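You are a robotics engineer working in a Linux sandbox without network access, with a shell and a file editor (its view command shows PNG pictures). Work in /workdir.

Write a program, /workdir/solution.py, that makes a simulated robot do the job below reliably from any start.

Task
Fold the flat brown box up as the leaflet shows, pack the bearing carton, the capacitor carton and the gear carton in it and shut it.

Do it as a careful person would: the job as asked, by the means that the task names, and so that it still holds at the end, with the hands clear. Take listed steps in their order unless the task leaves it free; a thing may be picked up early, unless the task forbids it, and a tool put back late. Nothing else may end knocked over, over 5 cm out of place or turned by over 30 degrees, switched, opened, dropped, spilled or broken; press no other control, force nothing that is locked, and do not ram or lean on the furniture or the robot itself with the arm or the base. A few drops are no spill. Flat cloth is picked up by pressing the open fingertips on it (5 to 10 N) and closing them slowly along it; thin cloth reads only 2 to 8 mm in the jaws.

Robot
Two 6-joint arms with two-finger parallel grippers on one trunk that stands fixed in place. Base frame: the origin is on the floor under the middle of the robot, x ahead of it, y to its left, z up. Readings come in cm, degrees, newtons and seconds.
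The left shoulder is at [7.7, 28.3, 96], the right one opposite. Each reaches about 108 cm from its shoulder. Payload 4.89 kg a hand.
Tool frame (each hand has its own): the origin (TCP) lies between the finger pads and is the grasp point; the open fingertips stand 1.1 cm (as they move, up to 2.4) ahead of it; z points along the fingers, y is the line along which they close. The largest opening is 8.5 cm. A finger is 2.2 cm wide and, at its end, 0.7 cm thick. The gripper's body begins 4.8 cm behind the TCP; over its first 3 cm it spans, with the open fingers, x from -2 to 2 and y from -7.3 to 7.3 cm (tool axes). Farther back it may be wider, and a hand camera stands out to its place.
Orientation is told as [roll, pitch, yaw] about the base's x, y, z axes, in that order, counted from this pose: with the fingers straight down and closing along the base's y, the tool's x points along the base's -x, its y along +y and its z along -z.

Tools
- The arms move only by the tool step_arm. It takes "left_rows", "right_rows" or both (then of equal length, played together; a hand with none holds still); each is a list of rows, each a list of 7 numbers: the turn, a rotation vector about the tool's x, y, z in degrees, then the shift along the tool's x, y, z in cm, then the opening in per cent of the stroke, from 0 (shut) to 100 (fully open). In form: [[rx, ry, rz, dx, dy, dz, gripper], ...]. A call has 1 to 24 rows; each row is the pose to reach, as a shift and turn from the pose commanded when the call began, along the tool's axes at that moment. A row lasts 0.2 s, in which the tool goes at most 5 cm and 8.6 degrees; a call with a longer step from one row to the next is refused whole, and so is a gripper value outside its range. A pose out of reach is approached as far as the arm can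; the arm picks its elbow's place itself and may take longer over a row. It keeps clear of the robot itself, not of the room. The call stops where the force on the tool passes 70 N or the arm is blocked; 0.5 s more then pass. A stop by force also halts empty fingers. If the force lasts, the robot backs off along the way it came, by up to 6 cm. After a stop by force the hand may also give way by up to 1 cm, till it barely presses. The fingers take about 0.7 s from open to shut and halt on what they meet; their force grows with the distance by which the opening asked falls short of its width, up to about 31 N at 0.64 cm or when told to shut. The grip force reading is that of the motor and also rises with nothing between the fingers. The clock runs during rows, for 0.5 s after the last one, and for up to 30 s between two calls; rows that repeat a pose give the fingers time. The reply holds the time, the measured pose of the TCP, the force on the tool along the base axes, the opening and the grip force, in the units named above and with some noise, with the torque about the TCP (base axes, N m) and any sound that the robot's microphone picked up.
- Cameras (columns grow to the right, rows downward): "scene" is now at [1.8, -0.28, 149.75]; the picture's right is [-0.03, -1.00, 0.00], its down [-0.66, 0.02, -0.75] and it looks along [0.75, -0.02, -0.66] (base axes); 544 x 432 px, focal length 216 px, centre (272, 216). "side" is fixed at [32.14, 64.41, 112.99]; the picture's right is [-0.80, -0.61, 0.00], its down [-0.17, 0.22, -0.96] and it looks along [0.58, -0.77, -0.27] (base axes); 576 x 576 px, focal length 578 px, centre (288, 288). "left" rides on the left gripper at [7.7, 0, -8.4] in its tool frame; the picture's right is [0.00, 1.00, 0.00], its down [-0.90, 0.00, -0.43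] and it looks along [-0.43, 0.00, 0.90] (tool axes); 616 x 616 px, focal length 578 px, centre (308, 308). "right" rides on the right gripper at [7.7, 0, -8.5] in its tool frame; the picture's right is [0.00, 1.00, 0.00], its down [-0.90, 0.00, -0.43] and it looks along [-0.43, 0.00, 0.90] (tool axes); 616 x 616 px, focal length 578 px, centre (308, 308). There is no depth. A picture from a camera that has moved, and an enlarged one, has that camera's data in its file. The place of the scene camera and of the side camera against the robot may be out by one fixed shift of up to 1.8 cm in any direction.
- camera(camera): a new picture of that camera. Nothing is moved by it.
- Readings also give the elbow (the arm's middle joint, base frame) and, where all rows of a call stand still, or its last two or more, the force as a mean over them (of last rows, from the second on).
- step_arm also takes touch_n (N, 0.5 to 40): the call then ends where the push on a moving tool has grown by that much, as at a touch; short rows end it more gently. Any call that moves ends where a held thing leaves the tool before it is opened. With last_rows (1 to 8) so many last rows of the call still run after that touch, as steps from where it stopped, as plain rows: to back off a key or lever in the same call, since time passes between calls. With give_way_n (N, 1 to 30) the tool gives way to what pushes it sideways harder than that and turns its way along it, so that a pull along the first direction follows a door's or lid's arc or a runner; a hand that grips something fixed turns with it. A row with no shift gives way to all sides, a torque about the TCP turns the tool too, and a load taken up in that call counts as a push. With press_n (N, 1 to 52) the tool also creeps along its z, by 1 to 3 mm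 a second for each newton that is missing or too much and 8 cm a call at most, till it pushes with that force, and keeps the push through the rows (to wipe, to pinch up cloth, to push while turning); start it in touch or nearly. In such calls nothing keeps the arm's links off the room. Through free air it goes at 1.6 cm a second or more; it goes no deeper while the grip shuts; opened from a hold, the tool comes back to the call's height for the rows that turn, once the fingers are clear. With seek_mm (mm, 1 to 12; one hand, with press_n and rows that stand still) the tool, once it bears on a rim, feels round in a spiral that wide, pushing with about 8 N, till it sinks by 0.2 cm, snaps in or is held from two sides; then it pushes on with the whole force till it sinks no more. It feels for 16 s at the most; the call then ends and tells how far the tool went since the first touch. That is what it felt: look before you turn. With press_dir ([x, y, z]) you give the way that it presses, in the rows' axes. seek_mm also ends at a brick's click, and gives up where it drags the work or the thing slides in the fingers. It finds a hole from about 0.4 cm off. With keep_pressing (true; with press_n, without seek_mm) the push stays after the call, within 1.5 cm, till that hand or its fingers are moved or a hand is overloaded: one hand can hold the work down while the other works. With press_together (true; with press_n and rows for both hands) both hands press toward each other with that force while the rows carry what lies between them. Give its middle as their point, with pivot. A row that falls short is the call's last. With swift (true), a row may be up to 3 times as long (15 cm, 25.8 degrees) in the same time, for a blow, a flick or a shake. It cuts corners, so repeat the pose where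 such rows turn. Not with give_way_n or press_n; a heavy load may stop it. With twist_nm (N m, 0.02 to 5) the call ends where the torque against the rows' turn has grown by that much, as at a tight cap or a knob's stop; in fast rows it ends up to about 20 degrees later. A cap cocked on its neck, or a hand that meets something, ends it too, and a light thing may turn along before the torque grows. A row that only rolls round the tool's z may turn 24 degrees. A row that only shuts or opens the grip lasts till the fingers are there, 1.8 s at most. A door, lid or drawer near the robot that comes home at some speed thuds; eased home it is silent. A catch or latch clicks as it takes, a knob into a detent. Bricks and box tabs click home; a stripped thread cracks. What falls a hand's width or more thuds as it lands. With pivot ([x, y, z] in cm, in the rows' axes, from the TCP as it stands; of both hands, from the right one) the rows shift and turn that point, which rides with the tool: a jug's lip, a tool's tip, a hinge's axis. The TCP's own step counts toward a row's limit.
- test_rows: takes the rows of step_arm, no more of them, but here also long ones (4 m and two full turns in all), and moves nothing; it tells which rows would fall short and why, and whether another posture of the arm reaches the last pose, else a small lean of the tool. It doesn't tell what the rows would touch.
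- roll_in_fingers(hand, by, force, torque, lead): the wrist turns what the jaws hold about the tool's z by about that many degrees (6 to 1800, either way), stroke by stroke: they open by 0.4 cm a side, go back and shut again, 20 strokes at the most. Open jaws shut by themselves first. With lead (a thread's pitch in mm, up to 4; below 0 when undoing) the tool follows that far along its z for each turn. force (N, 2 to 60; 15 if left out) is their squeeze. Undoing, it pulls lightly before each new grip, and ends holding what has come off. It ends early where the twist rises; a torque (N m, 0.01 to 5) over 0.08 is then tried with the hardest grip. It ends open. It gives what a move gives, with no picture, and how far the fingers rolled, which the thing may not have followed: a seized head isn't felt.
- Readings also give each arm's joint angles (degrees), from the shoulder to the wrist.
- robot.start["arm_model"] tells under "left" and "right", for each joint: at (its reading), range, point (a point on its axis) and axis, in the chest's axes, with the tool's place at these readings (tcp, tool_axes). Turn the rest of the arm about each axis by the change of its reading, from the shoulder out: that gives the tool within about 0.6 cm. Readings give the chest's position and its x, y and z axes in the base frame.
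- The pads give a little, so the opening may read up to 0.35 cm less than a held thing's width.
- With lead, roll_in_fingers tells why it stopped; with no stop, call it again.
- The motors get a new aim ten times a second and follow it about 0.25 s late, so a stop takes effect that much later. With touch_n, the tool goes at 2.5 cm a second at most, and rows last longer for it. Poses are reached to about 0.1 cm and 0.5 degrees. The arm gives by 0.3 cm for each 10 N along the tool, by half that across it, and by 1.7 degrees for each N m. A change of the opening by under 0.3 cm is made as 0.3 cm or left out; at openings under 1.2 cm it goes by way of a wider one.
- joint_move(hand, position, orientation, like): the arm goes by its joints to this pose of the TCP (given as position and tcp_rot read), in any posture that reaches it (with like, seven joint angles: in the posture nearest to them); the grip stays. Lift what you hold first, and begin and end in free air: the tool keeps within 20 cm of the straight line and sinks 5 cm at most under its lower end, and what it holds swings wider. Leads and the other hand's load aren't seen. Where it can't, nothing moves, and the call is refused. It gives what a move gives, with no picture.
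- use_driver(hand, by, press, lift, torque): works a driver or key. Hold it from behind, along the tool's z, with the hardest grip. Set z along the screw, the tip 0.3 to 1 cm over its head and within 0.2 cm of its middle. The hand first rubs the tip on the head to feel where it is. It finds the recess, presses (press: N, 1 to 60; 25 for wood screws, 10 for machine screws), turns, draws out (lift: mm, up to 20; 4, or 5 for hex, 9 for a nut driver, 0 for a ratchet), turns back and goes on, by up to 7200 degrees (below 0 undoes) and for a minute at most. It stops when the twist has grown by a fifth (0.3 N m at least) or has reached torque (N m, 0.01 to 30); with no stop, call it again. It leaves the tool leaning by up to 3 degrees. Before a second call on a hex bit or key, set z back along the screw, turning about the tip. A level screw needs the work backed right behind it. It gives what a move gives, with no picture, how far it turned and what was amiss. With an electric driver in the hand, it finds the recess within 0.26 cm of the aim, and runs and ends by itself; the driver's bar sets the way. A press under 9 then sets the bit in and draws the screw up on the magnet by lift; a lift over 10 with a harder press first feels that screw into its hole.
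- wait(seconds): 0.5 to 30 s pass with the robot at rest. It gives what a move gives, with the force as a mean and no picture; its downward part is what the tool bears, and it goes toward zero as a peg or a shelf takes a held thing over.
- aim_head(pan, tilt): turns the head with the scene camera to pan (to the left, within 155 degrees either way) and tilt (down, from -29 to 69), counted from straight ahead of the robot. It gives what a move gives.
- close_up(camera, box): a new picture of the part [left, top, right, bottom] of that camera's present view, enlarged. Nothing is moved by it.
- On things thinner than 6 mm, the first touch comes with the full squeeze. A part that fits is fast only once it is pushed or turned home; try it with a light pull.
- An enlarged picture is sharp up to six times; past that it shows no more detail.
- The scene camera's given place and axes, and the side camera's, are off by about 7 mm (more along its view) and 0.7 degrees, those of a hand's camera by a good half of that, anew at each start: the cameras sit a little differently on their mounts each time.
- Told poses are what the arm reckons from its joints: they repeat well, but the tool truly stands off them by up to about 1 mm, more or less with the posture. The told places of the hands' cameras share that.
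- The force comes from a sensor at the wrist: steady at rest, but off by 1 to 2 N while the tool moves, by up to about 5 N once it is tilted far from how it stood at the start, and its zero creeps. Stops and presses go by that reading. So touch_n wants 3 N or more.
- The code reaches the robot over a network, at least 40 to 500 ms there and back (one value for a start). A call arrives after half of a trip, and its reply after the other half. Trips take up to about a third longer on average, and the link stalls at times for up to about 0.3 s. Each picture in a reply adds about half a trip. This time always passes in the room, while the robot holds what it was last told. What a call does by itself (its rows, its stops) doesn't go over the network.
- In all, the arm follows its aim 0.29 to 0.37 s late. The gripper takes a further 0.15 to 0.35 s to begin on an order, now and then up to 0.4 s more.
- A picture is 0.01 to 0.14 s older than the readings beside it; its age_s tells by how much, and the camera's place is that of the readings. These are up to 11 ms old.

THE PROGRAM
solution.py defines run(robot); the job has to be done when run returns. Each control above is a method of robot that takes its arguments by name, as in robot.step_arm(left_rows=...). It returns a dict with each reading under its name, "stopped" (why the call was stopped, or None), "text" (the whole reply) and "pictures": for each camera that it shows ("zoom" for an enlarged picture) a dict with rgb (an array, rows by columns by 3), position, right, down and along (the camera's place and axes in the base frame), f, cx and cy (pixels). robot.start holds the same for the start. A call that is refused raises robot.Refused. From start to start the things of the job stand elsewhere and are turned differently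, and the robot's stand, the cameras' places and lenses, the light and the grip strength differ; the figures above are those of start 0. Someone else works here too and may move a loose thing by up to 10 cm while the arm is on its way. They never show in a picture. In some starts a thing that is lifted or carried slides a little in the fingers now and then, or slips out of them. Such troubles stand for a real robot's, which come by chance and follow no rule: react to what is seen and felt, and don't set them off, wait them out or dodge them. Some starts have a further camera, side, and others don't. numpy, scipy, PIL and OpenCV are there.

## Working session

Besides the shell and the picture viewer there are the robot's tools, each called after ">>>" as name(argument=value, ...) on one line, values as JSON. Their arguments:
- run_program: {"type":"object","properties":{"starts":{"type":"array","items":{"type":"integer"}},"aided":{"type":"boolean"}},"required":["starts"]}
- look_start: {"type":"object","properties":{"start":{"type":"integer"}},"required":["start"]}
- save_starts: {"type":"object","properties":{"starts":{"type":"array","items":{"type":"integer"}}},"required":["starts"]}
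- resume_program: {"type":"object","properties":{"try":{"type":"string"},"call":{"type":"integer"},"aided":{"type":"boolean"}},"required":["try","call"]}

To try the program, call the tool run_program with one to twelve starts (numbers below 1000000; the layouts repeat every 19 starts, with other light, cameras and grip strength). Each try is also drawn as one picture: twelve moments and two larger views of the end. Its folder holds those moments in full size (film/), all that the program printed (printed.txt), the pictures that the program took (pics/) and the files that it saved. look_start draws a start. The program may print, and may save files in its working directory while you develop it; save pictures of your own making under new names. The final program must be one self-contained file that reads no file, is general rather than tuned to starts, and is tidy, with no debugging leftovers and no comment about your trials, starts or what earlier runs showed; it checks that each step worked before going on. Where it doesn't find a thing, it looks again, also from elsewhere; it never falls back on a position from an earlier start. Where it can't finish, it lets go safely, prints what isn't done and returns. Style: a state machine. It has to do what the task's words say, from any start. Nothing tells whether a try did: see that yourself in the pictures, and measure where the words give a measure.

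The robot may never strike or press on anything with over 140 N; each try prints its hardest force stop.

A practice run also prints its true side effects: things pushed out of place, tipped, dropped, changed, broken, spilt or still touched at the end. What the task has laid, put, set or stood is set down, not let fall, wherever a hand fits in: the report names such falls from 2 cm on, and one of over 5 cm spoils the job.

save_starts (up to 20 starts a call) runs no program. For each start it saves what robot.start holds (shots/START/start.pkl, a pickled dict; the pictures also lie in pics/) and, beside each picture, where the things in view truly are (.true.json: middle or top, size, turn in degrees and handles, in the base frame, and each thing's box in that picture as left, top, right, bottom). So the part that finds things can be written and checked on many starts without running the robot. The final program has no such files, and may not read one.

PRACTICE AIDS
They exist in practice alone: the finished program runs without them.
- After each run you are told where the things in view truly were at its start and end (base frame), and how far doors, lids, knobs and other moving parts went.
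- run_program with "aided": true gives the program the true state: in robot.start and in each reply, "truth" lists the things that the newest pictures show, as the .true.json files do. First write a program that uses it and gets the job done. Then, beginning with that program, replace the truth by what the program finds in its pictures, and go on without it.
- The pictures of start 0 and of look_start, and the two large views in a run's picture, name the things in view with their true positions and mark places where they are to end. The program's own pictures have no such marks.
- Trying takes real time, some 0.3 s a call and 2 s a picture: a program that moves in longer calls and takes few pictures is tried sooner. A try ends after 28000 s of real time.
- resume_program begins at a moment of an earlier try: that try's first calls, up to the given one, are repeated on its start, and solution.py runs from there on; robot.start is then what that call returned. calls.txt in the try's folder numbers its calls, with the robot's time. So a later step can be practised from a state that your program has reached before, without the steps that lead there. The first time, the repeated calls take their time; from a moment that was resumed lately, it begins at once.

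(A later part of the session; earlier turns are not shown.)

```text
truly, parts that move: flat brown box right lid wing turns from 90 (shut) to 0 (open) degrees: 0 at the start, 0 to 159.5 on the way, 89.3 at the end; flat brown box lid flap turns from 90 (shut) to 0 (open) degrees: 0 at the start, 0 to 109.7 on the way, 86.6 at the end; flat brown box right front ear turns from 90 (shut) to 0 (open) degrees: -0 at the start, -27.9 to 165.7 on the way, 89.6 at the end; flat brown box lid turns from 90 (shut) to 0 (open) degrees: 0 at the start, -1.6 to 93 on the way, 93 at the end; flat brown box right back ear turns from 90 (shut) to 0 (open) degrees: 0 at the start, -27.9 to 168.1 on the way, 89.4 at the end; flat brown box right side turns from 90 (shut) to 0 (open) degrees: 0 at the start, 0 to 146.5 on the way, 89.5 at the end; flat brown box inner wall turns from 90 (shut) to 0 (open) degrees: 0 at the start, 0 to 121.5 on the way, 87.3 at the end; flat brown box wall top turns from 90 (shut) to 0 (open) degrees: -0 at the start, -0 to 94.9 on the way, 91.9 at the end
Trouble with folding up the sides: the near side stands at -1 degrees.
Trouble with folding up the sides: the near side stands at -0 degrees.
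The box is folded, packed and shut.

start 225: the program ran to its end; ended at 762 s after 333 calls; force stops 0; side effects: none; picture: runs/050_start225/film.png
truly, at the start (base frame, cm): flat brown box middle [71.5, 12.0, 76.1], turned -164.0 degrees; bearing carton middle [94.5, 17.0, 77.2], turned -91.0 degrees; flat brown box inside top [71.5, 11.8, 76.3], turned -164.0 degrees; capacitor carton middle [92.7, 9.7, 77.3], turned -95.0 degrees; gear carton middle [95.0, -7.2, 77.1], turned -84.0 degrees; flat brown box inner wall middle [67.0, 27.4, 76.1], turned to 0.0 degrees (shut 90.0, open 0.0); flat brown box wall top middle [67.8, 24.8, 76.1], turned to -0.0 degrees (shut 90.0, open 0.0); flat brown box front wall middle [68.5, 22.2, 76.1], turned to -0.0 degrees (shut 90.0, open 0.0); flat brown box right front ear middle [57.9, 19.2, 76.1], turned to -0.0 degrees (shut 90.0, open 0.0); flat brown box left front ear middle [79.1, 25.4, 76.1], turned to -0.0 degrees (shut 90.0, open 0.0); test block lid middle [92.3, 40.0, 79.0], turned to -0.0 degrees (shut 0.0, open 100.0); quick-connect test block middle [93.0, 40.0, 78.1], turned -90.0 degrees; flat brown box right lid wing middle [67.7, -10.9, 76.1], turned to 0.0 degrees (shut 90.0, open 0.0); flat brown box right side middle [60.9, 8.9, 76.1], turned to 0.0 degrees (shut 90.0, open 0.0); flat brown box left side middle [82.1, 15.1, 76.1], turned to 0.0 degrees (shut 90.0, open 0.0); flat brown box right back ear middle [63.8, -1.2, 76.1], turned to 0.0 degrees (shut 90.0, open 0.0)
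truly, at the end (base frame, cm): flat brown box middle [68.5, 15.5, 76.1], turned -179.0 degrees; bearing carton middle [63.7, 15.4, 77.5], turned -89.0 degrees; flat brown box inside top [68.5, 15.4, 76.3], turned -179.0 degrees; capacitor carton middle [68.7, 15.4, 77.6], turned -89.0 degrees; gear carton middle [73.5, 15.4, 77.4], turned -88.0 degrees; flat brown box wall top middle [68.3, 23.4, 81.0], turned to 87.3 degrees (shut 90.0, open 0.0); flat brown box right front ear middle [62.6, 23.3, 78.6], turned to 89.6 degrees (shut 90.0, open 0.0); flat brown box front wall middle [68.3, 23.7, 78.6], turned to 89.4 degrees (shut 90.0, open 0.0); flat brown box inner wall middle [68.3, 23.0, 78.6], turned to 91.9 degrees (shut 90.0, open 0.0); flat brown box lid flap middle [68.4, 22.6, 78.8], turned to 86.4 degrees (shut 90.0, open 0.0); flat brown box left front ear middle [74.1, 23.5, 78.6], turned to 89.6 degrees (shut 90.0, open 0.0); flat brown box lid middle [68.5, 14.8, 80.8], turned to 93.3 degrees (shut 90.0, open 0.0); flat brown box right lid wing middle [60.3, 14.9, 79.0], turned to 89.9 degrees (shut 90.0, open 0.0); flat brown box right side middle [59.8, 15.4, 78.6], turned to 89.3 degrees (shut 90.0, open 0.0); flat brown box left lid wing middle [76.7, 15.3, 79.0], turned to 90.6 degrees (shut 90.0, open 0.0); flat brown box left side middle [77.2, 15.7, 78.6], turned to 89.3 degrees (shut 90.0, open 0.0)
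truly, parts that move: flat brown box inner wall turns from 90 (shut) to 0 (open) degrees: 0 at the start, 0 to 119.8 on the way, 91.9 at the end; flat brown box wall top turns from 90 (shut) to 0 (open) degrees: -0 at the start, -0 to 89.4 on the way, 87.3 at the end; flat brown box front wall turns from 90 (shut) to 0 (open) degrees: -0 at the start, -0 to 90.7 on the way, 89.4 at the end; flat brown box right front ear turns from 90 (shut) to 0 (open) degrees: -0 at the start, -35.1 to 163.8 on the way, 89.6 at the end; flat brown box left front ear turns from 90 (shut) to 0 (open) degrees: -0 at the start, -19.1 to 164.9 on the way, 89.6 at the end; test block lid turns from 0 (shut) to 100 (open) degrees: -0 at the start, -0 to -0 on the way, -0 at the end; flat brown box right lid wing turns from 90 (shut) to 0 (open) degrees: 0 at the start, 0 to 161.7 on the way, 89.9 at the end; flat brown box right side turns from 90 (shut) to 0 (open) degrees: 0 at the start, 0 to 148.2 on the way, 89.3 at the end
The box is folded, packed and shut.

start 226: the program ran to its end; ended at 852 s after 363 calls; force stops 0; side effects: none; picture: runs/050_start226/film.png
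truly, at the start (base frame, cm): flat brown box middle [78.0, 9.3, 76.1], turned -178.0 degrees; bearing carton middle [100.4, 14.9, 77.2], turned -76.0 degrees; flat brown box inside top [78.0, 9.2, 76.3], turned -178.0 degrees; capacitor carton middle [97.8, 7.2, 77.3], turned -109.0 degrees; gear carton middle [100.7, -3.8, 77.1], turned -71.0 degrees; flat brown box right front ear middle [66.7, 19.7, 76.1], turned to -0.0 degrees (shut 90.0, open 0.0); flat brown box inner wall middle [77.5, 25.3, 76.1], turned to 0.0 degrees (shut 90.0, open 0.0); flat brown box wall top middle [77.6, 22.6, 76.1], turned to -0.0 degrees (shut 90.0, open 0.0); flat brown box front wall middle [77.7, 19.9, 76.1], turned to -0.0 degrees (shut 90.0, open 0.0); flat brown box right lid wing middle [68.6, -11.9, 76.1], turned to 0.0 degrees (shut 90.0, open 0.0); flat brown box right side middle [67.0, 9.0, 76.1], turned to 0.0 degrees (shut 90.0, open 0.0); flat brown box lid flap middle [79.0, -20.9, 76.1], turned to 0.0 degrees (shut 90.0, open 0.0); flat brown box left front ear middle [88.7, 20.4, 76.1], turned to -0.0 degrees (shut 90.0, open 0.0); flat brown box right back ear middle [67.3, -1.5, 76.1], turned to 0.0 degrees (shut 90.0, open 0.0); flat brown box lid middle [78.7, -11.3, 76.1], turned to 0.0 degrees (shut 90.0, open 0.0); flat brown box back wall middle [78.4, -1.2, 76.1], turned to -0.0 degrees (shut 90.0, open 0.0)
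truly, at the end (base frame, cm): flat brown box middle [72.9, 15.5, 76.1], turned -177.0 degrees; bearing carton middle [68.1, 14.8, 77.5], turned -87.0 degrees; flat brown box inside top [72.9, 15.3, 76.3], turned -177.0 degrees; capacitor carton middle [73.0, 15.0, 77.6], turned -87.0 degrees; gear carton middle [77.9, 15.3, 77.4], turned -88.0 degrees; flat brown box wall top middle [72.5, 23.3, 81.0], turned to 85.4 degrees (shut 90.0, open 0.0); flat brown box right front ear middle [66.8, 23.1, 78.6], turned to 89.6 degrees (shut 90.0, open 0.0); flat brown box front wall middle [72.5, 23.7, 78.6], turned to 89.4 degrees (shut 90.0, open 0.0); flat brown box inner wall middle [72.5, 22.9, 78.6], turned to 93.7 degrees (shut 90.0, open 0.0); flat brown box lid flap middle [72.5, 22.5, 78.5], turned to 85.4 degrees (shut 90.0, open 0.0); flat brown box left front ear middle [78.2, 23.6, 78.6], turned to 89.6 degrees (shut 90.0, open 0.0); flat brown box lid middle [72.9, 14.8, 80.7], turned to 94.3 degrees (shut 90.0, open 0.0); flat brown box right side middle [64.2, 15.1, 78.6], turned to 89.5 degrees (shut 90.0, open 0.0); flat brown box right lid wing middle [64.7, 14.7, 78.8], turned to 89.8 degrees (shut 90.0, open 0.0); flat brown box left lid wing middle [81.1, 15.4, 78.8], turned to 90.0 degrees (shut 90.0, open 0.0); flat brown box left side middle [81.5, 15.9, 78.6], turned to 89.5 degrees (shut 90.0, open 0.0)
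truly, parts that move: flat brown box right front ear turns from 90 (shut) to 0 (open) degrees: -0 at the start, -27.9 to 165 on the way, 89.6 at the end; flat brown box inner wall turns from 90 (shut) to 0 (open) degrees: 0 at the start, 0 to 122.8 on the way, 93.7 at the end; flat brown box wall top turns from 90 (shut) to 0 (open) degrees: -0 at the start, -0 to 86.2 on the way, 85.4 at the end; flat brown box front wall turns from 90 (shut) to 0 (open) degrees: -0 at the start, -0 to 90.8 on the way, 89.4 at the end; flat brown box right lid wing turns from 90 (shut) to 0 (open) degrees: 0 at the start, 0 to 162.2 on the way, 89.8 at the end; flat brown box right side turns from 90 (shut) to 0 (open) degrees: 0 at the start, 0 to 146.7 on the way, 89.5 at the end; flat brown box lid flap turns from 90 (shut) to 0 (open) degrees: 0 at the start, 0 to 110.4 on the way, 85.4 at the end; flat brown box left front ear turns from 90 (shut) to 0 (open) degrees: -0 at the start, -22 to 161.8 on the way, 89.6 at the end
Trouble with picking the cartons: the left arm was stopped (stopped in row 9 (left hand): the force on the tool changed by as much as was asked; the commanded pose now lies on the row's line, as far along as the tool got).
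Trouble with putting the cartons in: the left arm was stopped (stopped in row 6 (left hand): the held thing left the tool; the commanded pose is now the measured one).
The box is folded, packed and shut.

start 227: the program ran to its end; ended at 785 s after 333 calls; force stops 0; side effects: none; picture: runs/050_start227/film.png
truly, at the start (base frame, cm): flat brown box middle [68.5, -8.1, 76.1], turned -174.0 degrees; bearing carton middle [84.8, 6.1, 77.2], turned -98.0 degrees; flat brown box inside top [68.5, -8.3, 76.3], turned -174.0 degrees; capacitor carton middle [86.0, -7.2, 77.3], turned -88.0 degrees; gear carton middle [85.3, -15.0, 77.1], turned -90.0 degrees; flat brown box right back ear middle [58.7, -19.8, 76.1], turned to 0.0 degrees (shut 90.0, open 0.0); flat brown box right lid wing middle [60.8, -30.0, 76.1], turned to 0.0 degrees (shut 90.0, open 0.0); flat brown box right side middle [57.5, -9.3, 76.1], turned to 0.0 degrees (shut 90.0, open 0.0); flat brown box right front ear middle [56.4, 1.4, 76.1], turned to -0.0 degrees (shut 90.0, open 0.0); flat brown box inner wall middle [66.8, 7.8, 76.1], turned to 0.0 degrees (shut 90.0, open 0.0); flat brown box wall top middle [67.1, 5.2, 76.1], turned to -0.0 degrees (shut 90.0, open 0.0); flat brown box back wall middle [69.7, -18.6, 76.1], turned to -0.0 degrees (shut 90.0, open 0.0); flat brown box front wall middle [67.4, 2.4, 76.1], turned to -0.0 degrees (shut 90.0, open 0.0); flat brown box lid middle [70.8, -28.6, 76.1], turned to 0.0 degrees (shut 90.0, open 0.0); flat brown box lid flap middle [71.8, -38.1, 76.1], turned to 0.0 degrees (shut 90.0, open 0.0); flat brown box left front ear middle [78.3, 3.8, 76.1], turned to -0.0 degrees (shut 90.0, open 0.0)
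truly, at the end (base frame, cm): flat brown box middle [58.9, 15.6, 76.1], turned -179.0 degrees; bearing carton middle [54.1, 15.6, 77.5], turned -90.0 degrees; flat brown box inside top [58.9, 15.4, 76.3], turned -179.0 degrees; capacitor carton middle [59.0, 15.3, 77.6], turned -90.0 degrees; gear carton middle [64.0, 15.6, 77.4], turned -90.0 degrees; flat brown box wall top middle [58.8, 23.4, 81.0], turned to 85.8 degrees (shut 90.0, open 0.0); flat brown box right front ear middle [53.1, 23.4, 78.6], turned to 89.6 degrees (shut 90.0, open 0.0); flat brown box front wall middle [58.8, 23.8, 78.6], turned to 89.4 degrees (shut 90.0, open 0.0); flat brown box lid flap middle [58.9, 22.6, 79.0], turned to 87.1 degrees (shut 90.0, open 0.0); flat brown box inner wall middle [58.9, 23.1, 78.6], turned to 93.4 degrees (shut 90.0, open 0.0); flat brown box left front ear middle [64.6, 23.5, 78.6], turned to 89.6 degrees (shut 90.0, open 0.0); flat brown box lid middle [59.0, 14.9, 81.0], turned to 92.4 degrees (shut 90.0, open 0.0); flat brown box right lid wing middle [50.7, 15.1, 79.1], turned to 89.6 degrees (shut 90.0, open 0.0); flat brown box right side middle [50.3, 15.5, 78.6], turned to 89.2 degrees (shut 90.0, open 0.0); flat brown box left lid wing middle [67.1, 15.3, 79.1], turned to 90.7 degrees (shut 90.0, open 0.0); flat brown box left side middle [67.6, 15.7, 78.6], turned to 89.2 degrees (shut 90.0, open 0.0)
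truly, parts that move: flat brown box right back ear turns from 90 (shut) to 0 (open) degrees: 0 at the start, -27.9 to 167.3 on the way, 89.4 at the end; flat brown box right lid wing turns from 90 (shut) to 0 (open) degrees: 0 at the start, 0 to 160.4 on the way, 89.6 at the end; flat brown box right side turns from 90 (shut) to 0 (open) degrees: 0 at the start, 0 to 146.5 on the way, 89.2 at the end; flat brown box right front ear turns from 90 (shut) to 0 (open) degrees: -0 at the start, -27.9 to 165.4 on the way, 89.6 at the end; flat brown box inner wall turns from 90 (shut) to 0 (open) degrees: 0 at the start, 0 to 121.9 on the way, 93.4 at the end; flat brown box wall top turns from 90 (shut) to 0 (open) degrees: -0 at the start, -0 to 87.3 on the way, 85.8 at the end; flat brown box back wall turns from 90 (shut) to 0 (open) degrees: -0 at the start, -2.1 to 90.6 on the way, 87.4 at the end; flat brown box front wall turns from 90 (shut) to 0 (open) degrees: -0 at the start, -0 to 90.6 on the way, 89.4 at the end
The box is folded, packed and shut.

start 228: the program ran to its end; ended at 904 s after 350 calls; force stops 0; side effects: none; picture: runs/050_start228/film.png
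truly, at the start (base frame, cm): flat brown box middle [81.0, 0.3, 76.1], turned 161.0 degrees; bearing carton middle [100.8, 11.0, 77.2], turned -95.0 degrees; flat brown box inside top [81.0, 0.1, 76.3], turned 161.0 degrees; capacitor carton middle [99.9, 1.7, 77.3], turned -103.0 degrees; gear carton middle [97.9, -7.9, 77.1], turned -91.0 degrees; flat brown box right lid wing middle [64.7, -16.3, 76.1], turned to 0.0 degrees (shut 90.0, open 0.0); flat brown box right back ear middle [67.2, -6.1, 76.1], turned to 0.0 degrees (shut 90.0, open 0.0); flat brown box lid flap middle [71.2, -28.3, 76.1], turned to 0.0 degrees (shut 90.0, open 0.0); flat brown box lid middle [74.3, -19.2, 76.1], turned to 0.0 degrees (shut 90.0, open 0.0); flat brown box right front ear middle [74.0, 14.0, 76.1], turned to -0.0 degrees (shut 90.0, open 0.0); flat brown box back wall middle [77.6, -9.7, 76.1], turned to -0.0 degrees (shut 90.0, open 0.0); test block lid middle [97.3, 35.0, 79.0], turned to -0.0 degrees (shut 0.0, open 100.0); flat brown box right side middle [70.5, 3.9, 76.1], turned to 0.0 degrees (shut 90.0, open 0.0); flat brown box inner wall middle [86.2, 15.4, 76.1], turned to 0.0 degrees (shut 90.0, open 0.0); quick-connect test block middle [98.0, 35.0, 78.1], turned -90.0 degrees; flat brown box wall top middle [85.3, 12.9, 76.1], turned to -0.0 degrees (shut 90.0, open 0.0)
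truly, at the end (base frame, cm): flat brown box middle [73.3, 14.9, 76.1], turned -180.0 degrees; bearing carton middle [68.5, 14.7, 77.5], turned -90.0 degrees; flat brown box inside top [73.3, 14.7, 76.3], turned -180.0 degrees; capacitor carton middle [73.5, 14.6, 77.6], turned -90.0 degrees; gear carton middle [78.4, 14.8, 77.4], turned -90.0 degrees; flat brown box wall top middle [73.3, 22.7, 81.0], turned to 88.5 degrees (shut 90.0, open 0.0); flat brown box right front ear middle [67.5, 22.7, 78.6], turned to 89.6 degrees (shut 90.0, open 0.0); flat brown box front wall middle [73.3, 23.0, 78.6], turned to 89.4 degrees (shut 90.0, open 0.0); flat brown box inner wall middle [73.3, 22.3, 78.6], turned to 90.6 degrees (shut 90.0, open 0.0); flat brown box lid flap middle [73.3, 21.9, 78.8], turned to 86.3 degrees (shut 90.0, open 0.0); flat brown box left front ear middle [79.0, 22.7, 78.6], turned to 89.6 degrees (shut 90.0, open 0.0); flat brown box lid middle [73.3, 14.1, 80.8], turned to 93.4 degrees (shut 90.0, open 0.0); flat brown box right side middle [64.7, 14.8, 78.6], turned to 89.4 degrees (shut 90.0, open 0.0); flat brown box right lid wing middle [65.1, 14.4, 79.0], turned to 90.0 degrees (shut 90.0, open 0.0); flat brown box left lid wing middle [81.5, 14.5, 79.0], turned to 91.7 degrees (shut 90.0, open 0.0); flat brown box left side middle [82.0, 14.9, 78.6], turned to 89.4 degrees (shut 90.0, open 0.0)
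truly, parts that move: flat brown box right lid wing turns from 90 (shut) to 0 (open) degrees: 0 at the start, 0 to 159.1 on the way, 90 at the end; flat brown box right back ear turns from 90 (shut) to 0 (open) degrees: 0 at the start, -27.9 to 165.2 on the way, 89.4 at the end; flat brown box lid flap turns from 90 (shut) to 0 (open) degrees: 0 at the start, 0 to 111.2 on the way, 86.3 at the end; flat brown box lid turns from 90 (shut) to 0 (open) degrees: 0 at the start, -0.4 to 93.4 on the way, 93.4 at the end; flat brown box right front ear turns from 90 (shut) to 0 (open) degrees: -0 at the start, -27.9 to 164.4 on the way, 89.6 at the end; flat brown box back wall turns from 90 (shut) to 0 (open) degrees: -0 at the start, -1.8 to 90.6 on the way, 87.4 at the end; test block lid turns from 0 (shut) to 100 (open) degrees: -0 at the start, -0 to -0 on the way, -0 at the end; flat brown box right side turns from 90 (shut) to 0 (open) degrees: 0 at the start, 0 to 146.4 on the way, 89.4 at the end
Trouble with folding up the sides: the near side stands at 1 degrees.
The box is folded, packed and shut.

start 248: the program ran to its end; ended at 793 s after 334 calls; force stops 0; side effects: none; picture: runs/050_start248/film.png
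truly, at the start (base frame, cm): flat brown box middle [73.5, -5.6, 76.1], turned -174.0 degrees; bearing carton middle [95.7, 12.7, 77.2], turned -75.0 degrees; flat brown box inside top [73.6, -5.8, 76.3], turned -174.0 degrees; capacitor carton middle [95.7, -0.4, 77.3], turned -107.0 degrees; gear carton middle [93.1, -9.1, 77.1], turned -71.0 degrees; flat brown box lid flap middle [76.7, -35.7, 76.1], turned to 0.0 degrees (shut 90.0, open 0.0); flat brown box right lid wing middle [65.8, -27.5, 76.1], turned to 0.0 degrees (shut 90.0, open 0.0); flat brown box lid middle [75.7, -26.1, 76.1], turned to 0.0 degrees (shut 90.0, open 0.0); flat brown box right front ear middle [61.4, 3.9, 76.1], turned to -0.0 degrees (shut 90.0, open 0.0); flat brown box left lid wing middle [85.7, -25.4, 76.1], turned to 0.0 degrees (shut 90.0, open 0.0); flat brown box inner wall middle [71.9, 10.3, 76.1], turned to 0.0 degrees (shut 90.0, open 0.0); flat brown box right back ear middle [63.7, -17.2, 76.1], turned to 0.0 degrees (shut 90.0, open 0.0); flat brown box wall top middle [72.1, 7.6, 76.1], turned to -0.0 degrees (shut 90.0, open 0.0); flat brown box back wall middle [74.7, -16.1, 76.1], turned to -0.0 degrees (shut 90.0, open 0.0); flat brown box front wall middle [72.4, 4.9, 76.1], turned to -0.0 degrees (shut 90.0, open 0.0); flat brown box left back ear middle [85.6, -14.9, 76.1], turned to 0.0 degrees (shut 90.0, open 0.0)
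truly, at the end (base frame, cm): flat brown box middle [68.8, 15.3, 76.1], turned -179.0 degrees; bearing carton middle [63.9, 15.2, 77.5], turned -89.0 degrees; flat brown box inside top [68.8, 15.2, 76.3], turned -179.0 degrees; capacitor carton middle [69.1, 15.3, 77.6], turned -89.0 degrees; gear carton middle [73.8, 15.1, 77.4], turned -89.0 degrees; flat brown box wall top middle [68.6, 23.2, 80.9], turned to 91.9 degrees (shut 90.0, open 0.0); flat brown box right front ear middle [62.8, 23.1, 78.6], turned to 89.6 degrees (shut 90.0, open 0.0); flat brown box front wall middle [68.6, 23.5, 78.6], turned to 89.4 degrees (shut 90.0, open 0.0); flat brown box inner wall middle [68.6, 22.8, 78.6], turned to 87.3 degrees (shut 90.0, open 0.0); flat brown box lid flap middle [68.6, 22.4, 78.6], turned to 85.8 degrees (shut 90.0, open 0.0); flat brown box left front ear middle [74.3, 23.3, 78.6], turned to 89.6 degrees (shut 90.0, open 0.0); flat brown box lid middle [68.8, 14.6, 80.8], turned to 93.9 degrees (shut 90.0, open 0.0); flat brown box right side middle [60.1, 15.2, 78.6], turned to 89.5 degrees (shut 90.0, open 0.0); flat brown box right lid wing middle [60.6, 14.7, 78.9], turned to 90.2 degrees (shut 90.0, open 0.0); flat brown box left lid wing middle [77.0, 15.1, 78.9], turned to 90.1 degrees (shut 90.0, open 0.0); flat brown box left side middle [77.4, 15.5, 78.6], turned to 89.5 degrees (shut 90.0, open 0.0)
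truly, parts that move: flat brown box lid flap turns from 90 (shut) to 0 (open) degrees: 0 at the start, 0 to 110.6 on the way, 85.8 at the end; flat brown box right lid wing turns from 90 (shut) to 0 (open) degrees: 0 at the start, 0 to 158.1 on the way, 90.2 at the end; flat brown box lid turns from 90 (shut) to 0 (open) degrees: 0 at the start, -0.3 to 93.9 on the way, 93.9 at the end; flat brown box right front ear turns from 90 (shut) to 0 (open) degrees: -0 at the start, -27.9 to 163.6 on the way, 89.6 at the end; flat brown box left lid wing turns from 90 (shut) to 0 (open) degrees: 0 at the start, 0 to 157.3 on the way, 90.1 at the end; flat brown box inner wall turns from 90 (shut) to 0 (open) degrees: 0 at the start, 0 to 123.5 on the way, 87.3 at the end; flat brown box right back ear turns from 90 (shut) to 0 (open) degrees: 0 at the start, -27.9 to 164.8 on the way, 89.4 at the end; flat brown box wall top turns from 90 (shut) to 0 (open) degrees: -0 at the start, -0 to 95 on the way, 91.9 at the end
The box is folded, packed and shut.

start 230: the program ran to its end; ended at 809 s after 333 calls; force stops 0; side effects: none; picture: runs/050_start230/film.png
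truly, at the start (base frame, cm): flat brown box middle [78.9, -1.1, 76.1], turned 169.0 degrees; bearing carton middle [100.7, 17.7, 77.2], turned -82.0 degrees; flat brown box inside top [78.8, -1.2, 76.3], turned 169.0 degrees; capacitor carton middle [97.7, 6.0, 77.3], turned -86.0 degrees; gear carton middle [98.4, -3.6, 77.1], turned -121.0 degrees; flat brown box right lid wing middle [65.0, -19.7, 76.1], turned to 0.0 degrees (shut 90.0, open 0.0); flat brown box lid flap middle [73.1, -30.7, 76.1], turned to 0.0 degrees (shut 90.0, open 0.0); flat brown box lid middle [75.0, -21.3, 76.1], turned to 0.0 degrees (shut 90.0, open 0.0); flat brown box right back ear middle [66.0, -9.3, 76.1], turned to 0.0 degrees (shut 90.0, open 0.0); flat brown box right front ear middle [70.0, 11.6, 76.1], turned to -0.0 degrees (shut 90.0, open 0.0); flat brown box back wall middle [76.9, -11.4, 76.1], turned to -0.0 degrees (shut 90.0, open 0.0); flat brown box left lid wing middle [84.8, -23.5, 76.1], turned to 0.0 degrees (shut 90.0, open 0.0); flat brown box inner wall middle [81.9, 14.7, 76.1], turned to 0.0 degrees (shut 90.0, open 0.0); flat brown box left back ear middle [87.7, -13.5, 76.1], turned to 0.0 degrees (shut 90.0, open 0.0); flat brown box wall top middle [81.4, 12.0, 76.1], turned to -0.0 degrees (shut 90.0, open 0.0); flat brown box right side middle [68.0, 1.0, 76.1], turned to 0.0 degrees (shut 90.0, open 0.0)
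truly, at the end (base frame, cm): flat brown box middle [72.9, 15.7, 76.1], turned -179.0 degrees; bearing carton middle [68.1, 15.5, 77.5], turned -89.0 degrees; flat brown box inside top [72.9, 15.5, 76.3], turned -179.0 degrees; capacitor carton middle [73.3, 15.5, 77.6], turned -89.0 degrees; gear carton middle [78.2, 15.5, 77.4], turned -89.0 degrees; flat brown box wall top middle [72.8, 23.5, 81.0], turned to 90.1 degrees (shut 90.0, open 0.0); flat brown box right front ear middle [67.0, 23.4, 78.6], turned to 89.6 degrees (shut 90.0, open 0.0); flat brown box front wall middle [72.8, 23.8, 78.6], turned to 89.4 degrees (shut 90.0, open 0.0); flat brown box lid flap middle [72.8, 22.7, 79.0], turned to 87.0 degrees (shut 90.0, open 0.0); flat brown box inner wall middle [72.8, 23.1, 78.6], turned to 89.0 degrees (shut 90.0, open 0.0); flat brown box left front ear middle [78.5, 23.6, 78.6], turned to 89.6 degrees (shut 90.0, open 0.0); flat brown box lid middle [72.9, 14.9, 81.0], turned to 92.5 degrees (shut 90.0, open 0.0); flat brown box right lid wing middle [64.7, 15.1, 79.1], turned to 89.6 degrees (shut 90.0, open 0.0); flat brown box right side middle [64.2, 15.5, 78.6], turned to 89.3 degrees (shut 90.0, open 0.0); flat brown box left lid wing middle [81.0, 15.4, 79.1], turned to 91.8 degrees (shut 90.0, open 0.0); flat brown box left side middle [81.6, 15.8, 78.6], turned to 89.3 degrees (shut 90.0, open 0.0)
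truly, parts that move: flat brown box right lid wing turns from 90 (shut) to 0 (open) degrees: 0 at the start, 0 to 162.1 on the way, 89.6 at the end; flat brown box lid flap turns from 90 (shut) to 0 (open) degrees: 0 at the start, 0 to 112.1 on the way, 87 at the end; flat brown box lid turns from 90 (shut) to 0 (open) degrees: 0 at the start, -0.3 to 92.5 on the way, 92.5 at the end; flat brown box right back ear turns from 90 (shut) to 0 (open) degrees: 0 at the start, -28 to 166.1 on the way, 92.5 at the end; flat brown box right front ear turns from 90 (shut) to 0 (open) degrees: -0 at the start, -28 to 165.3 on the way, 89.6 at the end; flat brown box back wall turns from 90 (shut) to 0 (open) degrees: -0 at the start, -1.7 to 90.6 on the way, 87.4 at the end; flat brown box left lid wing turns from 90 (shut) to 0 (open) degrees: 0 at the start, 0 to 160.2 on the way, 91.8 at the end; flat brown box inner wall turns from 90 (shut) to 0 (open) degrees: 0 at the start, 0 to 124.1 on the way, 89 at the end
The box is folded, packed and shut.

start 231: the program ran to its end; ended at 842 s after 362 calls; force stops 0; side effects: none; picture: runs/050_start231/film.png
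truly, at the start (base frame, cm): flat brown box middle [72.8, -3.0, 76.1], turned -174.0 degrees; bearing carton middle [95.7, 5.2, 77.2], turned -106.0 degrees; flat brown box inside top [72.8, -3.1, 76.3], turned -174.0 degrees; capacitor carton middle [95.2, -3.1, 77.3], turned -92.0 degrees; gear carton middle [92.6, -11.7, 77.1], turned -83.0 degrees; flat brown box right lid wing middle [65.0, -24.8, 76.1], turned to 0.0 degrees (shut 90.0, open 0.0); flat brown box inner wall middle [71.2, 13.0, 76.1], turned to 0.0 degrees (shut 90.0, open 0.0); flat brown box right back ear middle [62.9, -14.6, 76.1], turned to 0.0 degrees (shut 90.0, open 0.0); flat brown box right front ear middle [60.7, 6.6, 76.1], turned to -0.0 degrees (shut 90.0, open 0.0); flat brown box wall top middle [71.4, 10.3, 76.1], turned to -0.0 degrees (shut 90.0, open 0.0); flat brown box front wall middle [71.7, 7.6, 76.1], turned to -0.0 degrees (shut 90.0, open 0.0); flat brown box right side middle [61.8, -4.1, 76.1], turned to 0.0 degrees (shut 90.0, open 0.0); flat brown box lid middle [74.9, -23.5, 76.1], turned to 0.0 degrees (shut 90.0, open 0.0); flat brown box back wall middle [73.9, -13.5, 76.1], turned to -0.0 degrees (shut 90.0, open 0.0); flat brown box lid flap middle [75.9, -33.0, 76.1], turned to 0.0 degrees (shut 90.0, open 0.0); flat brown box left front ear middle [82.7, 8.9, 76.1], turned to -0.0 degrees (shut 90.0, open 0.0)
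truly, at the end (base frame, cm): flat brown box middle [68.5, 15.5, 76.1], turned -178.0 degrees; bearing carton middle [63.9, 15.3, 77.5], turned -88.0 degrees; flat brown box inside top [68.6, 15.3, 76.3], turned -178.0 degrees; capacitor carton middle [68.9, 15.4, 77.6], turned -89.0 degrees; gear carton middle [73.6, 15.5, 77.4], turned -89.0 degrees; flat brown box wall top middle [68.3, 23.3, 80.9], turned to 91.9 degrees (shut 90.0, open 0.0); flat brown box right front ear middle [62.6, 23.2, 78.6], turned to 89.6 degrees (shut 90.0, open 0.0); flat brown box front wall middle [68.3, 23.7, 78.6], turned to 89.4 degrees (shut 90.0, open 0.0); flat brown box inner wall middle [68.4, 23.0, 78.6], turned to 87.3 degrees (shut 90.0, open 0.0); flat brown box lid flap middle [68.4, 22.5, 78.6], turned to 85.8 degrees (shut 90.0, open 0.0); flat brown box left front ear middle [74.1, 23.5, 78.6], turned to 89.6 degrees (shut 90.0, open 0.0); flat brown box lid middle [68.6, 14.8, 80.8], turned to 93.8 degrees (shut 90.0, open 0.0); flat brown box right side middle [59.9, 15.3, 78.6], turned to 89.5 degrees (shut 90.0, open 0.0); flat brown box right lid wing middle [60.3, 14.8, 78.9], turned to 89.5 degrees (shut 90.0, open 0.0); flat brown box left lid wing middle [76.8, 15.3, 78.9], turned to 90.2 degrees (shut 90.0, open 0.0); flat brown box left side middle [77.2, 15.7, 78.6], turned to 89.9 degrees (shut 90.0, open 0.0)
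truly, parts that move: flat brown box right lid wing turns from 90 (shut) to 0 (open) degrees: 0 at the start, 0 to 161.4 on the way, 89.5 at the end; flat brown box inner wall turns from 90 (shut) to 0 (open) degrees: 0 at the start, 0 to 120.9 on the way, 87.3 at the end; flat brown box right back ear turns from 90 (shut) to 0 (open) degrees: 0 at the start, -28.6 to 164.9 on the way, 89.4 at the end; flat brown box right front ear turns from 90 (shut) to 0 (open) degrees: -0 at the start, -28.7 to 164.3 on the way, 89.6 at the end; flat brown box wall top turns from 90 (shut) to 0 (open) degrees: -0 at the start, -0 to 95 on the way, 91.9 at the end; flat brown box front wall turns from 90 (shut) to 0 (open) degrees: -0 at the start, -0 to 90.6 on the way, 89.4 at the end; flat brown box right side turns from 90 (shut) to 0 (open) degrees: 0 at the start, 0 to 146.9 on the way, 89.5 at the end; flat brown box lid turns from 90 (shut) to 0 (open) degrees: 0 at the start, -0.4 to 93.8 on the way, 93.8 at the end
Trouble with shutting the lid: the right arm was stopped (stopped in row 6 (right hand): the force on the tool changed by as much as was asked; the commanded pose now lies on the row's line, as far along as the tool got).
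The box is folded, packed and shut.

start 233: the program ran to its end; ended at 829 s after 350 calls; force stops 0; side effects: none; picture: runs/050_start233/film.png
truly, at the start (base frame, cm): flat brown box middle [55.2, -10.2, 76.1], turned 167.0 degrees; bearing carton middle [80.6, 4.2, 77.2], turned -73.0 degrees; flat brown box inside top [55.1, -10.4, 76.3], turned 167.0 degrees; capacitor carton middle [80.4, -6.8, 77.3], turned -106.0 degrees; gear carton middle [80.2, -15.3, 77.1], turned -90.0 degrees; flat brown box left lid wing middle [60.3, -32.9, 76.1], turned to 0.0 degrees (shut 90.0, open 0.0); flat brown box lid flap middle [48.5, -39.7, 76.1], turned to 0.0 degrees (shut 90.0, open 0.0); flat brown box lid middle [50.6, -30.3, 76.1], turned to -0.0 degrees (shut 90.0, open 0.0); flat brown box left back ear middle [63.6, -22.9, 76.1], turned to 0.0 degrees (shut 90.0, open 0.0); flat brown box back wall middle [52.8, -20.5, 76.1], turned to -0.0 degrees (shut 90.0, open 0.0); flat brown box right lid wing middle [40.7, -28.4, 76.1], turned to 0.0 degrees (shut 90.0, open 0.0); test block lid middle [77.3, 30.0, 79.0], turned to -0.0 degrees (shut 0.0, open 100.0); flat brown box right back ear middle [42.1, -18.0, 76.1], turned to 0.0 degrees (shut 90.0, open 0.0); flat brown box inner wall middle [58.7, 5.4, 76.1], turned to 0.0 degrees (shut 90.0, open 0.0); flat brown box left side middle [66.0, -12.7, 76.1], turned to 0.0 degrees (shut 90.0, open 0.0); quick-connect test block middle [78.0, 30.0, 78.1], turned -90.0 degrees
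truly, at the end (base frame, cm): flat brown box middle [53.5, 15.4, 76.1], turned -178.0 degrees; bearing carton middle [48.7, 14.9, 77.5], turned -88.0 degrees; flat brown box inside top [53.5, 15.2, 76.3], turned -178.0 degrees; capacitor carton middle [53.8, 15.1, 77.6], turned -87.0 degrees; gear carton middle [58.6, 15.2, 77.4], turned -87.0 degrees; flat brown box wall top middle [53.2, 23.2, 81.0], turned to 88.5 degrees (shut 90.0, open 0.0); flat brown box right front ear middle [47.5, 23.0, 78.6], turned to 89.6 degrees (shut 90.0, open 0.0); flat brown box front wall middle [53.2, 23.6, 78.6], turned to 89.4 degrees (shut 90.0, open 0.0); flat brown box lid flap middle [53.2, 22.4, 79.2], turned to 87.5 degrees (shut 90.0, open 0.0); flat brown box inner wall middle [53.2, 22.9, 78.6], turned to 90.7 degrees (shut 90.0, open 0.0); flat brown box left front ear middle [59.0, 23.4, 78.6], turned to 89.6 degrees (shut 90.0, open 0.0); flat brown box lid middle [53.5, 14.7, 81.0], turned to 91.9 degrees (shut 90.0, open 0.0); flat brown box right lid wing middle [45.3, 14.7, 79.2], turned to 89.9 degrees (shut 90.0, open 0.0); flat brown box right side middle [44.8, 15.1, 78.6], turned to 89.2 degrees (shut 90.0, open 0.0); flat brown box left lid wing middle [61.7, 15.3, 79.2], turned to 90.7 degrees (shut 90.0, open 0.0); flat brown box left side middle [62.2, 15.7, 78.6], turned to 89.2 degrees (shut 90.0, open 0.0)
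truly, parts that move: flat brown box left lid wing turns from 90 (shut) to 0 (open) degrees: 0 at the start, 0 to 158.2 on the way, 90.7 at the end; flat brown box lid flap turns from 90 (shut) to 0 (open) degrees: 0 at the start, 0 to 110.3 on the way, 87.5 at the end; flat brown box lid turns from 90 (shut) to 0 (open) degrees: -0 at the start, -0.3 to 91.9 on the way, 91.9 at the end; flat brown box left back ear turns from 90 (shut) to 0 (open) degrees: 0 at the start, -20.2 to 166.8 on the way, 89.4 at the end; flat brown box back wall turns from 90 (shut) to 0 (open) degrees: -0 at the start, -1.7 to 90.6 on the way, 87.3 at the end; flat brown box right lid wing turns from 90 (shut) to 0 (open) degrees: 0 at the start, 0 to 160.4 on the way, 89.9 at the end; test block lid turns from 0 (shut) to 100 (open) degrees: -0 at the start, -0 to -0 on the way, -0 at the end; flat brown box right back ear turns from 90 (shut) to 0 (open) degrees: 0 at the start, -31 to 165.1 on the way, 89.4 at the end
Trouble with putting the cartons in: the left arm was stopped (stopped in row 6 (left hand): the held thing left the tool; the commanded pose is now the measured one).
The box is folded, packed and shut.

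start 238: the program ran to its end; ended at 84 s after 78 calls; force stops 0; side effects: none; picture: runs/050_start238/film.png
truly, at the start (base frame, cm): flat brown box middle [74.0, -9.6, 76.1], turned 178.0 degrees; bearing carton middle [94.3, 5.6, 77.2], turned -88.0 degrees; flat brown box inside top [74.0, -9.8, 76.3], turned 178.0 degrees; capacitor carton middle [95.1, -5.0, 77.3], turned -83.0 degrees; gear carton middle [95.2, -17.7, 77.1], turned -84.0 degrees; flat brown box right lid wing middle [63.1, -30.1, 76.1], turned to 0.0 degrees (shut 90.0, open 0.0); flat brown box right back ear middle [62.6, -19.7, 76.1], turned to 0.0 degrees (shut 90.0, open 0.0); flat brown box lid middle [73.2, -30.2, 76.1], turned to 0.0 degrees (shut 90.0, open 0.0); flat brown box lid flap middle [72.8, -39.8, 76.1], turned to 0.0 degrees (shut 90.0, open 0.0); flat brown box back wall middle [73.6, -20.2, 76.1], turned to -0.0 degrees (shut 90.0, open 0.0); flat brown box right side middle [63.0, -9.1, 76.1], turned to 0.0 degrees (shut 90.0, open 0.0); flat brown box right front ear middle [63.4, 1.6, 76.1], turned to -0.0 degrees (shut 90.0, open 0.0); flat brown box inner wall middle [74.7, 6.4, 76.1], turned to 0.0 degrees (shut 90.0, open 0.0); flat brown box wall top middle [74.6, 3.7, 76.1], turned to -0.0 degrees (shut 90.0, open 0.0); flat brown box left lid wing middle [83.2, -30.9, 76.1], turned to 0.0 degrees (shut 90.0, open 0.0); flat brown box front wall middle [74.5, 1.0, 76.1], turned to -0.0 degrees (shut 90.0, open 0.0)
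truly, at the end (base frame, cm): flat brown box middle [74.0, -9.6, 76.1], turned 178.0 degrees; bearing carton middle [94.3, 5.6, 77.2], turned -88.0 degrees; flat brown box inside top [74.0, -9.8, 76.3], turned 178.0 degrees; capacitor carton middle [95.1, -5.0, 77.3], turned -83.0 degrees; gear carton middle [95.2, -17.7, 77.1], turned -84.0 degrees
truly, parts that move: flat brown box right lid wing turns from 90 (shut) to 0 (open) degrees: 0 at the start, 0 to 0 on the way, 0 at the end; flat brown box right back ear turns from 90 (shut) to 0 (open) degrees: 0 at the start, 0 to 0 on the way, 0 at the end; flat brown box lid turns from 90 (shut) to 0 (open) degrees: 0 at the start, 0 to 0 on the way, 0 at the end; flat brown box lid flap turns from 90 (shut) to 0 (open) degrees: 0 at the start, 0 to 0 on the way, 0 at the end; flat brown box back wall turns from 90 (shut) to 0 (open) degrees: -0 at the start, -0 to -0 on the way, -0 at the end; flat brown box right side turns from 90 (shut) to 0 (open) degrees: 0 at the start, 0 to 0 on the way, 0 at the end; flat brown box right front ear turns from 90 (shut) to 0 (open) degrees: -0 at the start, -0 to -0 on the way, -0 at the end; flat brown box inner wall turns from 90 (shut) to 0 (open) degrees: 0 at the start, 0 to 0 on the way, 0 at the end
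Trouble with finding the blank: the blank is nowhere to be seen.
Trouble with finding the blank: the blank is nowhere to be seen.
Trouble with finding the blank: the blank is nowhere to be seen.
Trouble with finding the blank: the blank is nowhere to be seen.
Trouble with finding the blank: the blank is nowhere to be seen.
Trouble with finding the blank: the blank is nowhere to be seen.
Not done: finding the blank, laying the blank ready, folding up the sides, turning in the front ears, raising the front wall, locking the front wall, turning in the back ears, folding the lid's flap and wings, raising the back wall, finding the cartons, picking the cartons, putting the cartons in, checking the cartons, shutting the lid, taking the hands away.
```

```bash
cd /workdir; ls runs | tail -15; cat runs/050_start238/log.txt | head -60; ls runs/050_start238 runs/050_start238/pics | head -50
```

```text
047_start214
048_start214
049_start229
050_start222
050_start223
050_start224
050_start225
050_start226
050_start227
050_start228
050_start230
050_start231
050_start233
050_start238
050_start248
== survey 0.0
     locate 0.06816759 [ 62.2 -25.2  64.   -9. ]
     locate -0.007915481 [ 51.4  12.   64.  -45. ]
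     locate 0.079351 [ 58.  -41.4  64.    0. ]
Trouble with finding the blank: the blank is nowhere to be seen.
== recover 2.7
== survey 2.7
     locate 0.059773102 [ 53.2 -19.2  64.    9. ]
     locate -0.013029055 [ 51.4  12.   64.  -45. ]
     locate 0.08701837 [ 58.  -41.4  64.    0. ]
Trouble with finding the blank: the blank is nowhere to be seen.
== recover 16.3
== survey 16.3
     locate 0.065352924 [ 53.2 -19.2  64.    9. ]
     locate -0.012210458 [ 51.4  12.   64.  -45. ]
     locate 0.08601161 [ 57.4 -48.   64.  -15. ]
Trouble with finding the blank: the blank is nowhere to be seen.
== recover 30.0
== survey 30.0
     locate 0.06303677 [ 52.  -19.8  64.    6. ]
     locate -0.01654549 [ 51.4  12.   64.  -45. ]
     locate 0.07276117 [ 58.  -41.4  64.    0. ]
Trouble with finding the blank: the blank is nowhere to be seen.
== recover 43.4
== survey 43.4
     locate 0.07285345 [ 53.2 -19.2  64.    9. ]
     locate -0.01212518 [ 51.4  12.   64.  -45. ]
     locate 0.07827242 [ 57.4 -47.4  64.  -15. ]
Trouble with finding the blank: the blank is nowhere to be seen.
== recover 57.1
== survey 57.1
     locate 0.06484328 [ 53.2 -19.2  64.    9. ]
     locate -0.015044779 [ 50.8  12.6  64.  -45. ]
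     locate 0.07644282 [ 58.  -41.4  64.    0. ]
Trouble with finding the blank: the blank is nowhere to be seen.
Not done: finding the blank, laying the blank ready, folding up the sides, turning in the front ears, raising the front wall, locking the front wall, turning in the back ears, folding the lid's flap and wings, raising the back wall, finding the cartons, picking the cartons, putting the cartons in, checking the cartons, shutting the lid, taking the hands away.
runs/050_start238:
calls.txt
film
film.png
log.txt
looks.pkl
pics
printed.txt
solution.py
states.pkl

runs/050_start238/pics:
000_left.json
000_left.png
000_right.json
000_right.png
000_scene.json
000_scene.png
000_side.json
000_side.png
002_scene.json
002_scene.png
004_scene.json
004_scene.png
005_zoom.json
005_zoom.png
006_scene.json
006_scene.png
008_scene.json
008_scene.png
009_zoom.json
009_zoom.png
010_scene.json
010_scene.png
012_scene.json
012_scene.png
013_zoom.json
013_zoom.png
015_scene.json
015_scene.png
017_scene.json
017_scene.png
018_zoom.json
018_zoom.png
019_scene.json
019_scene.png
021_scene.json
021_scene.png
022_zoom.json
022_zoom.png
```

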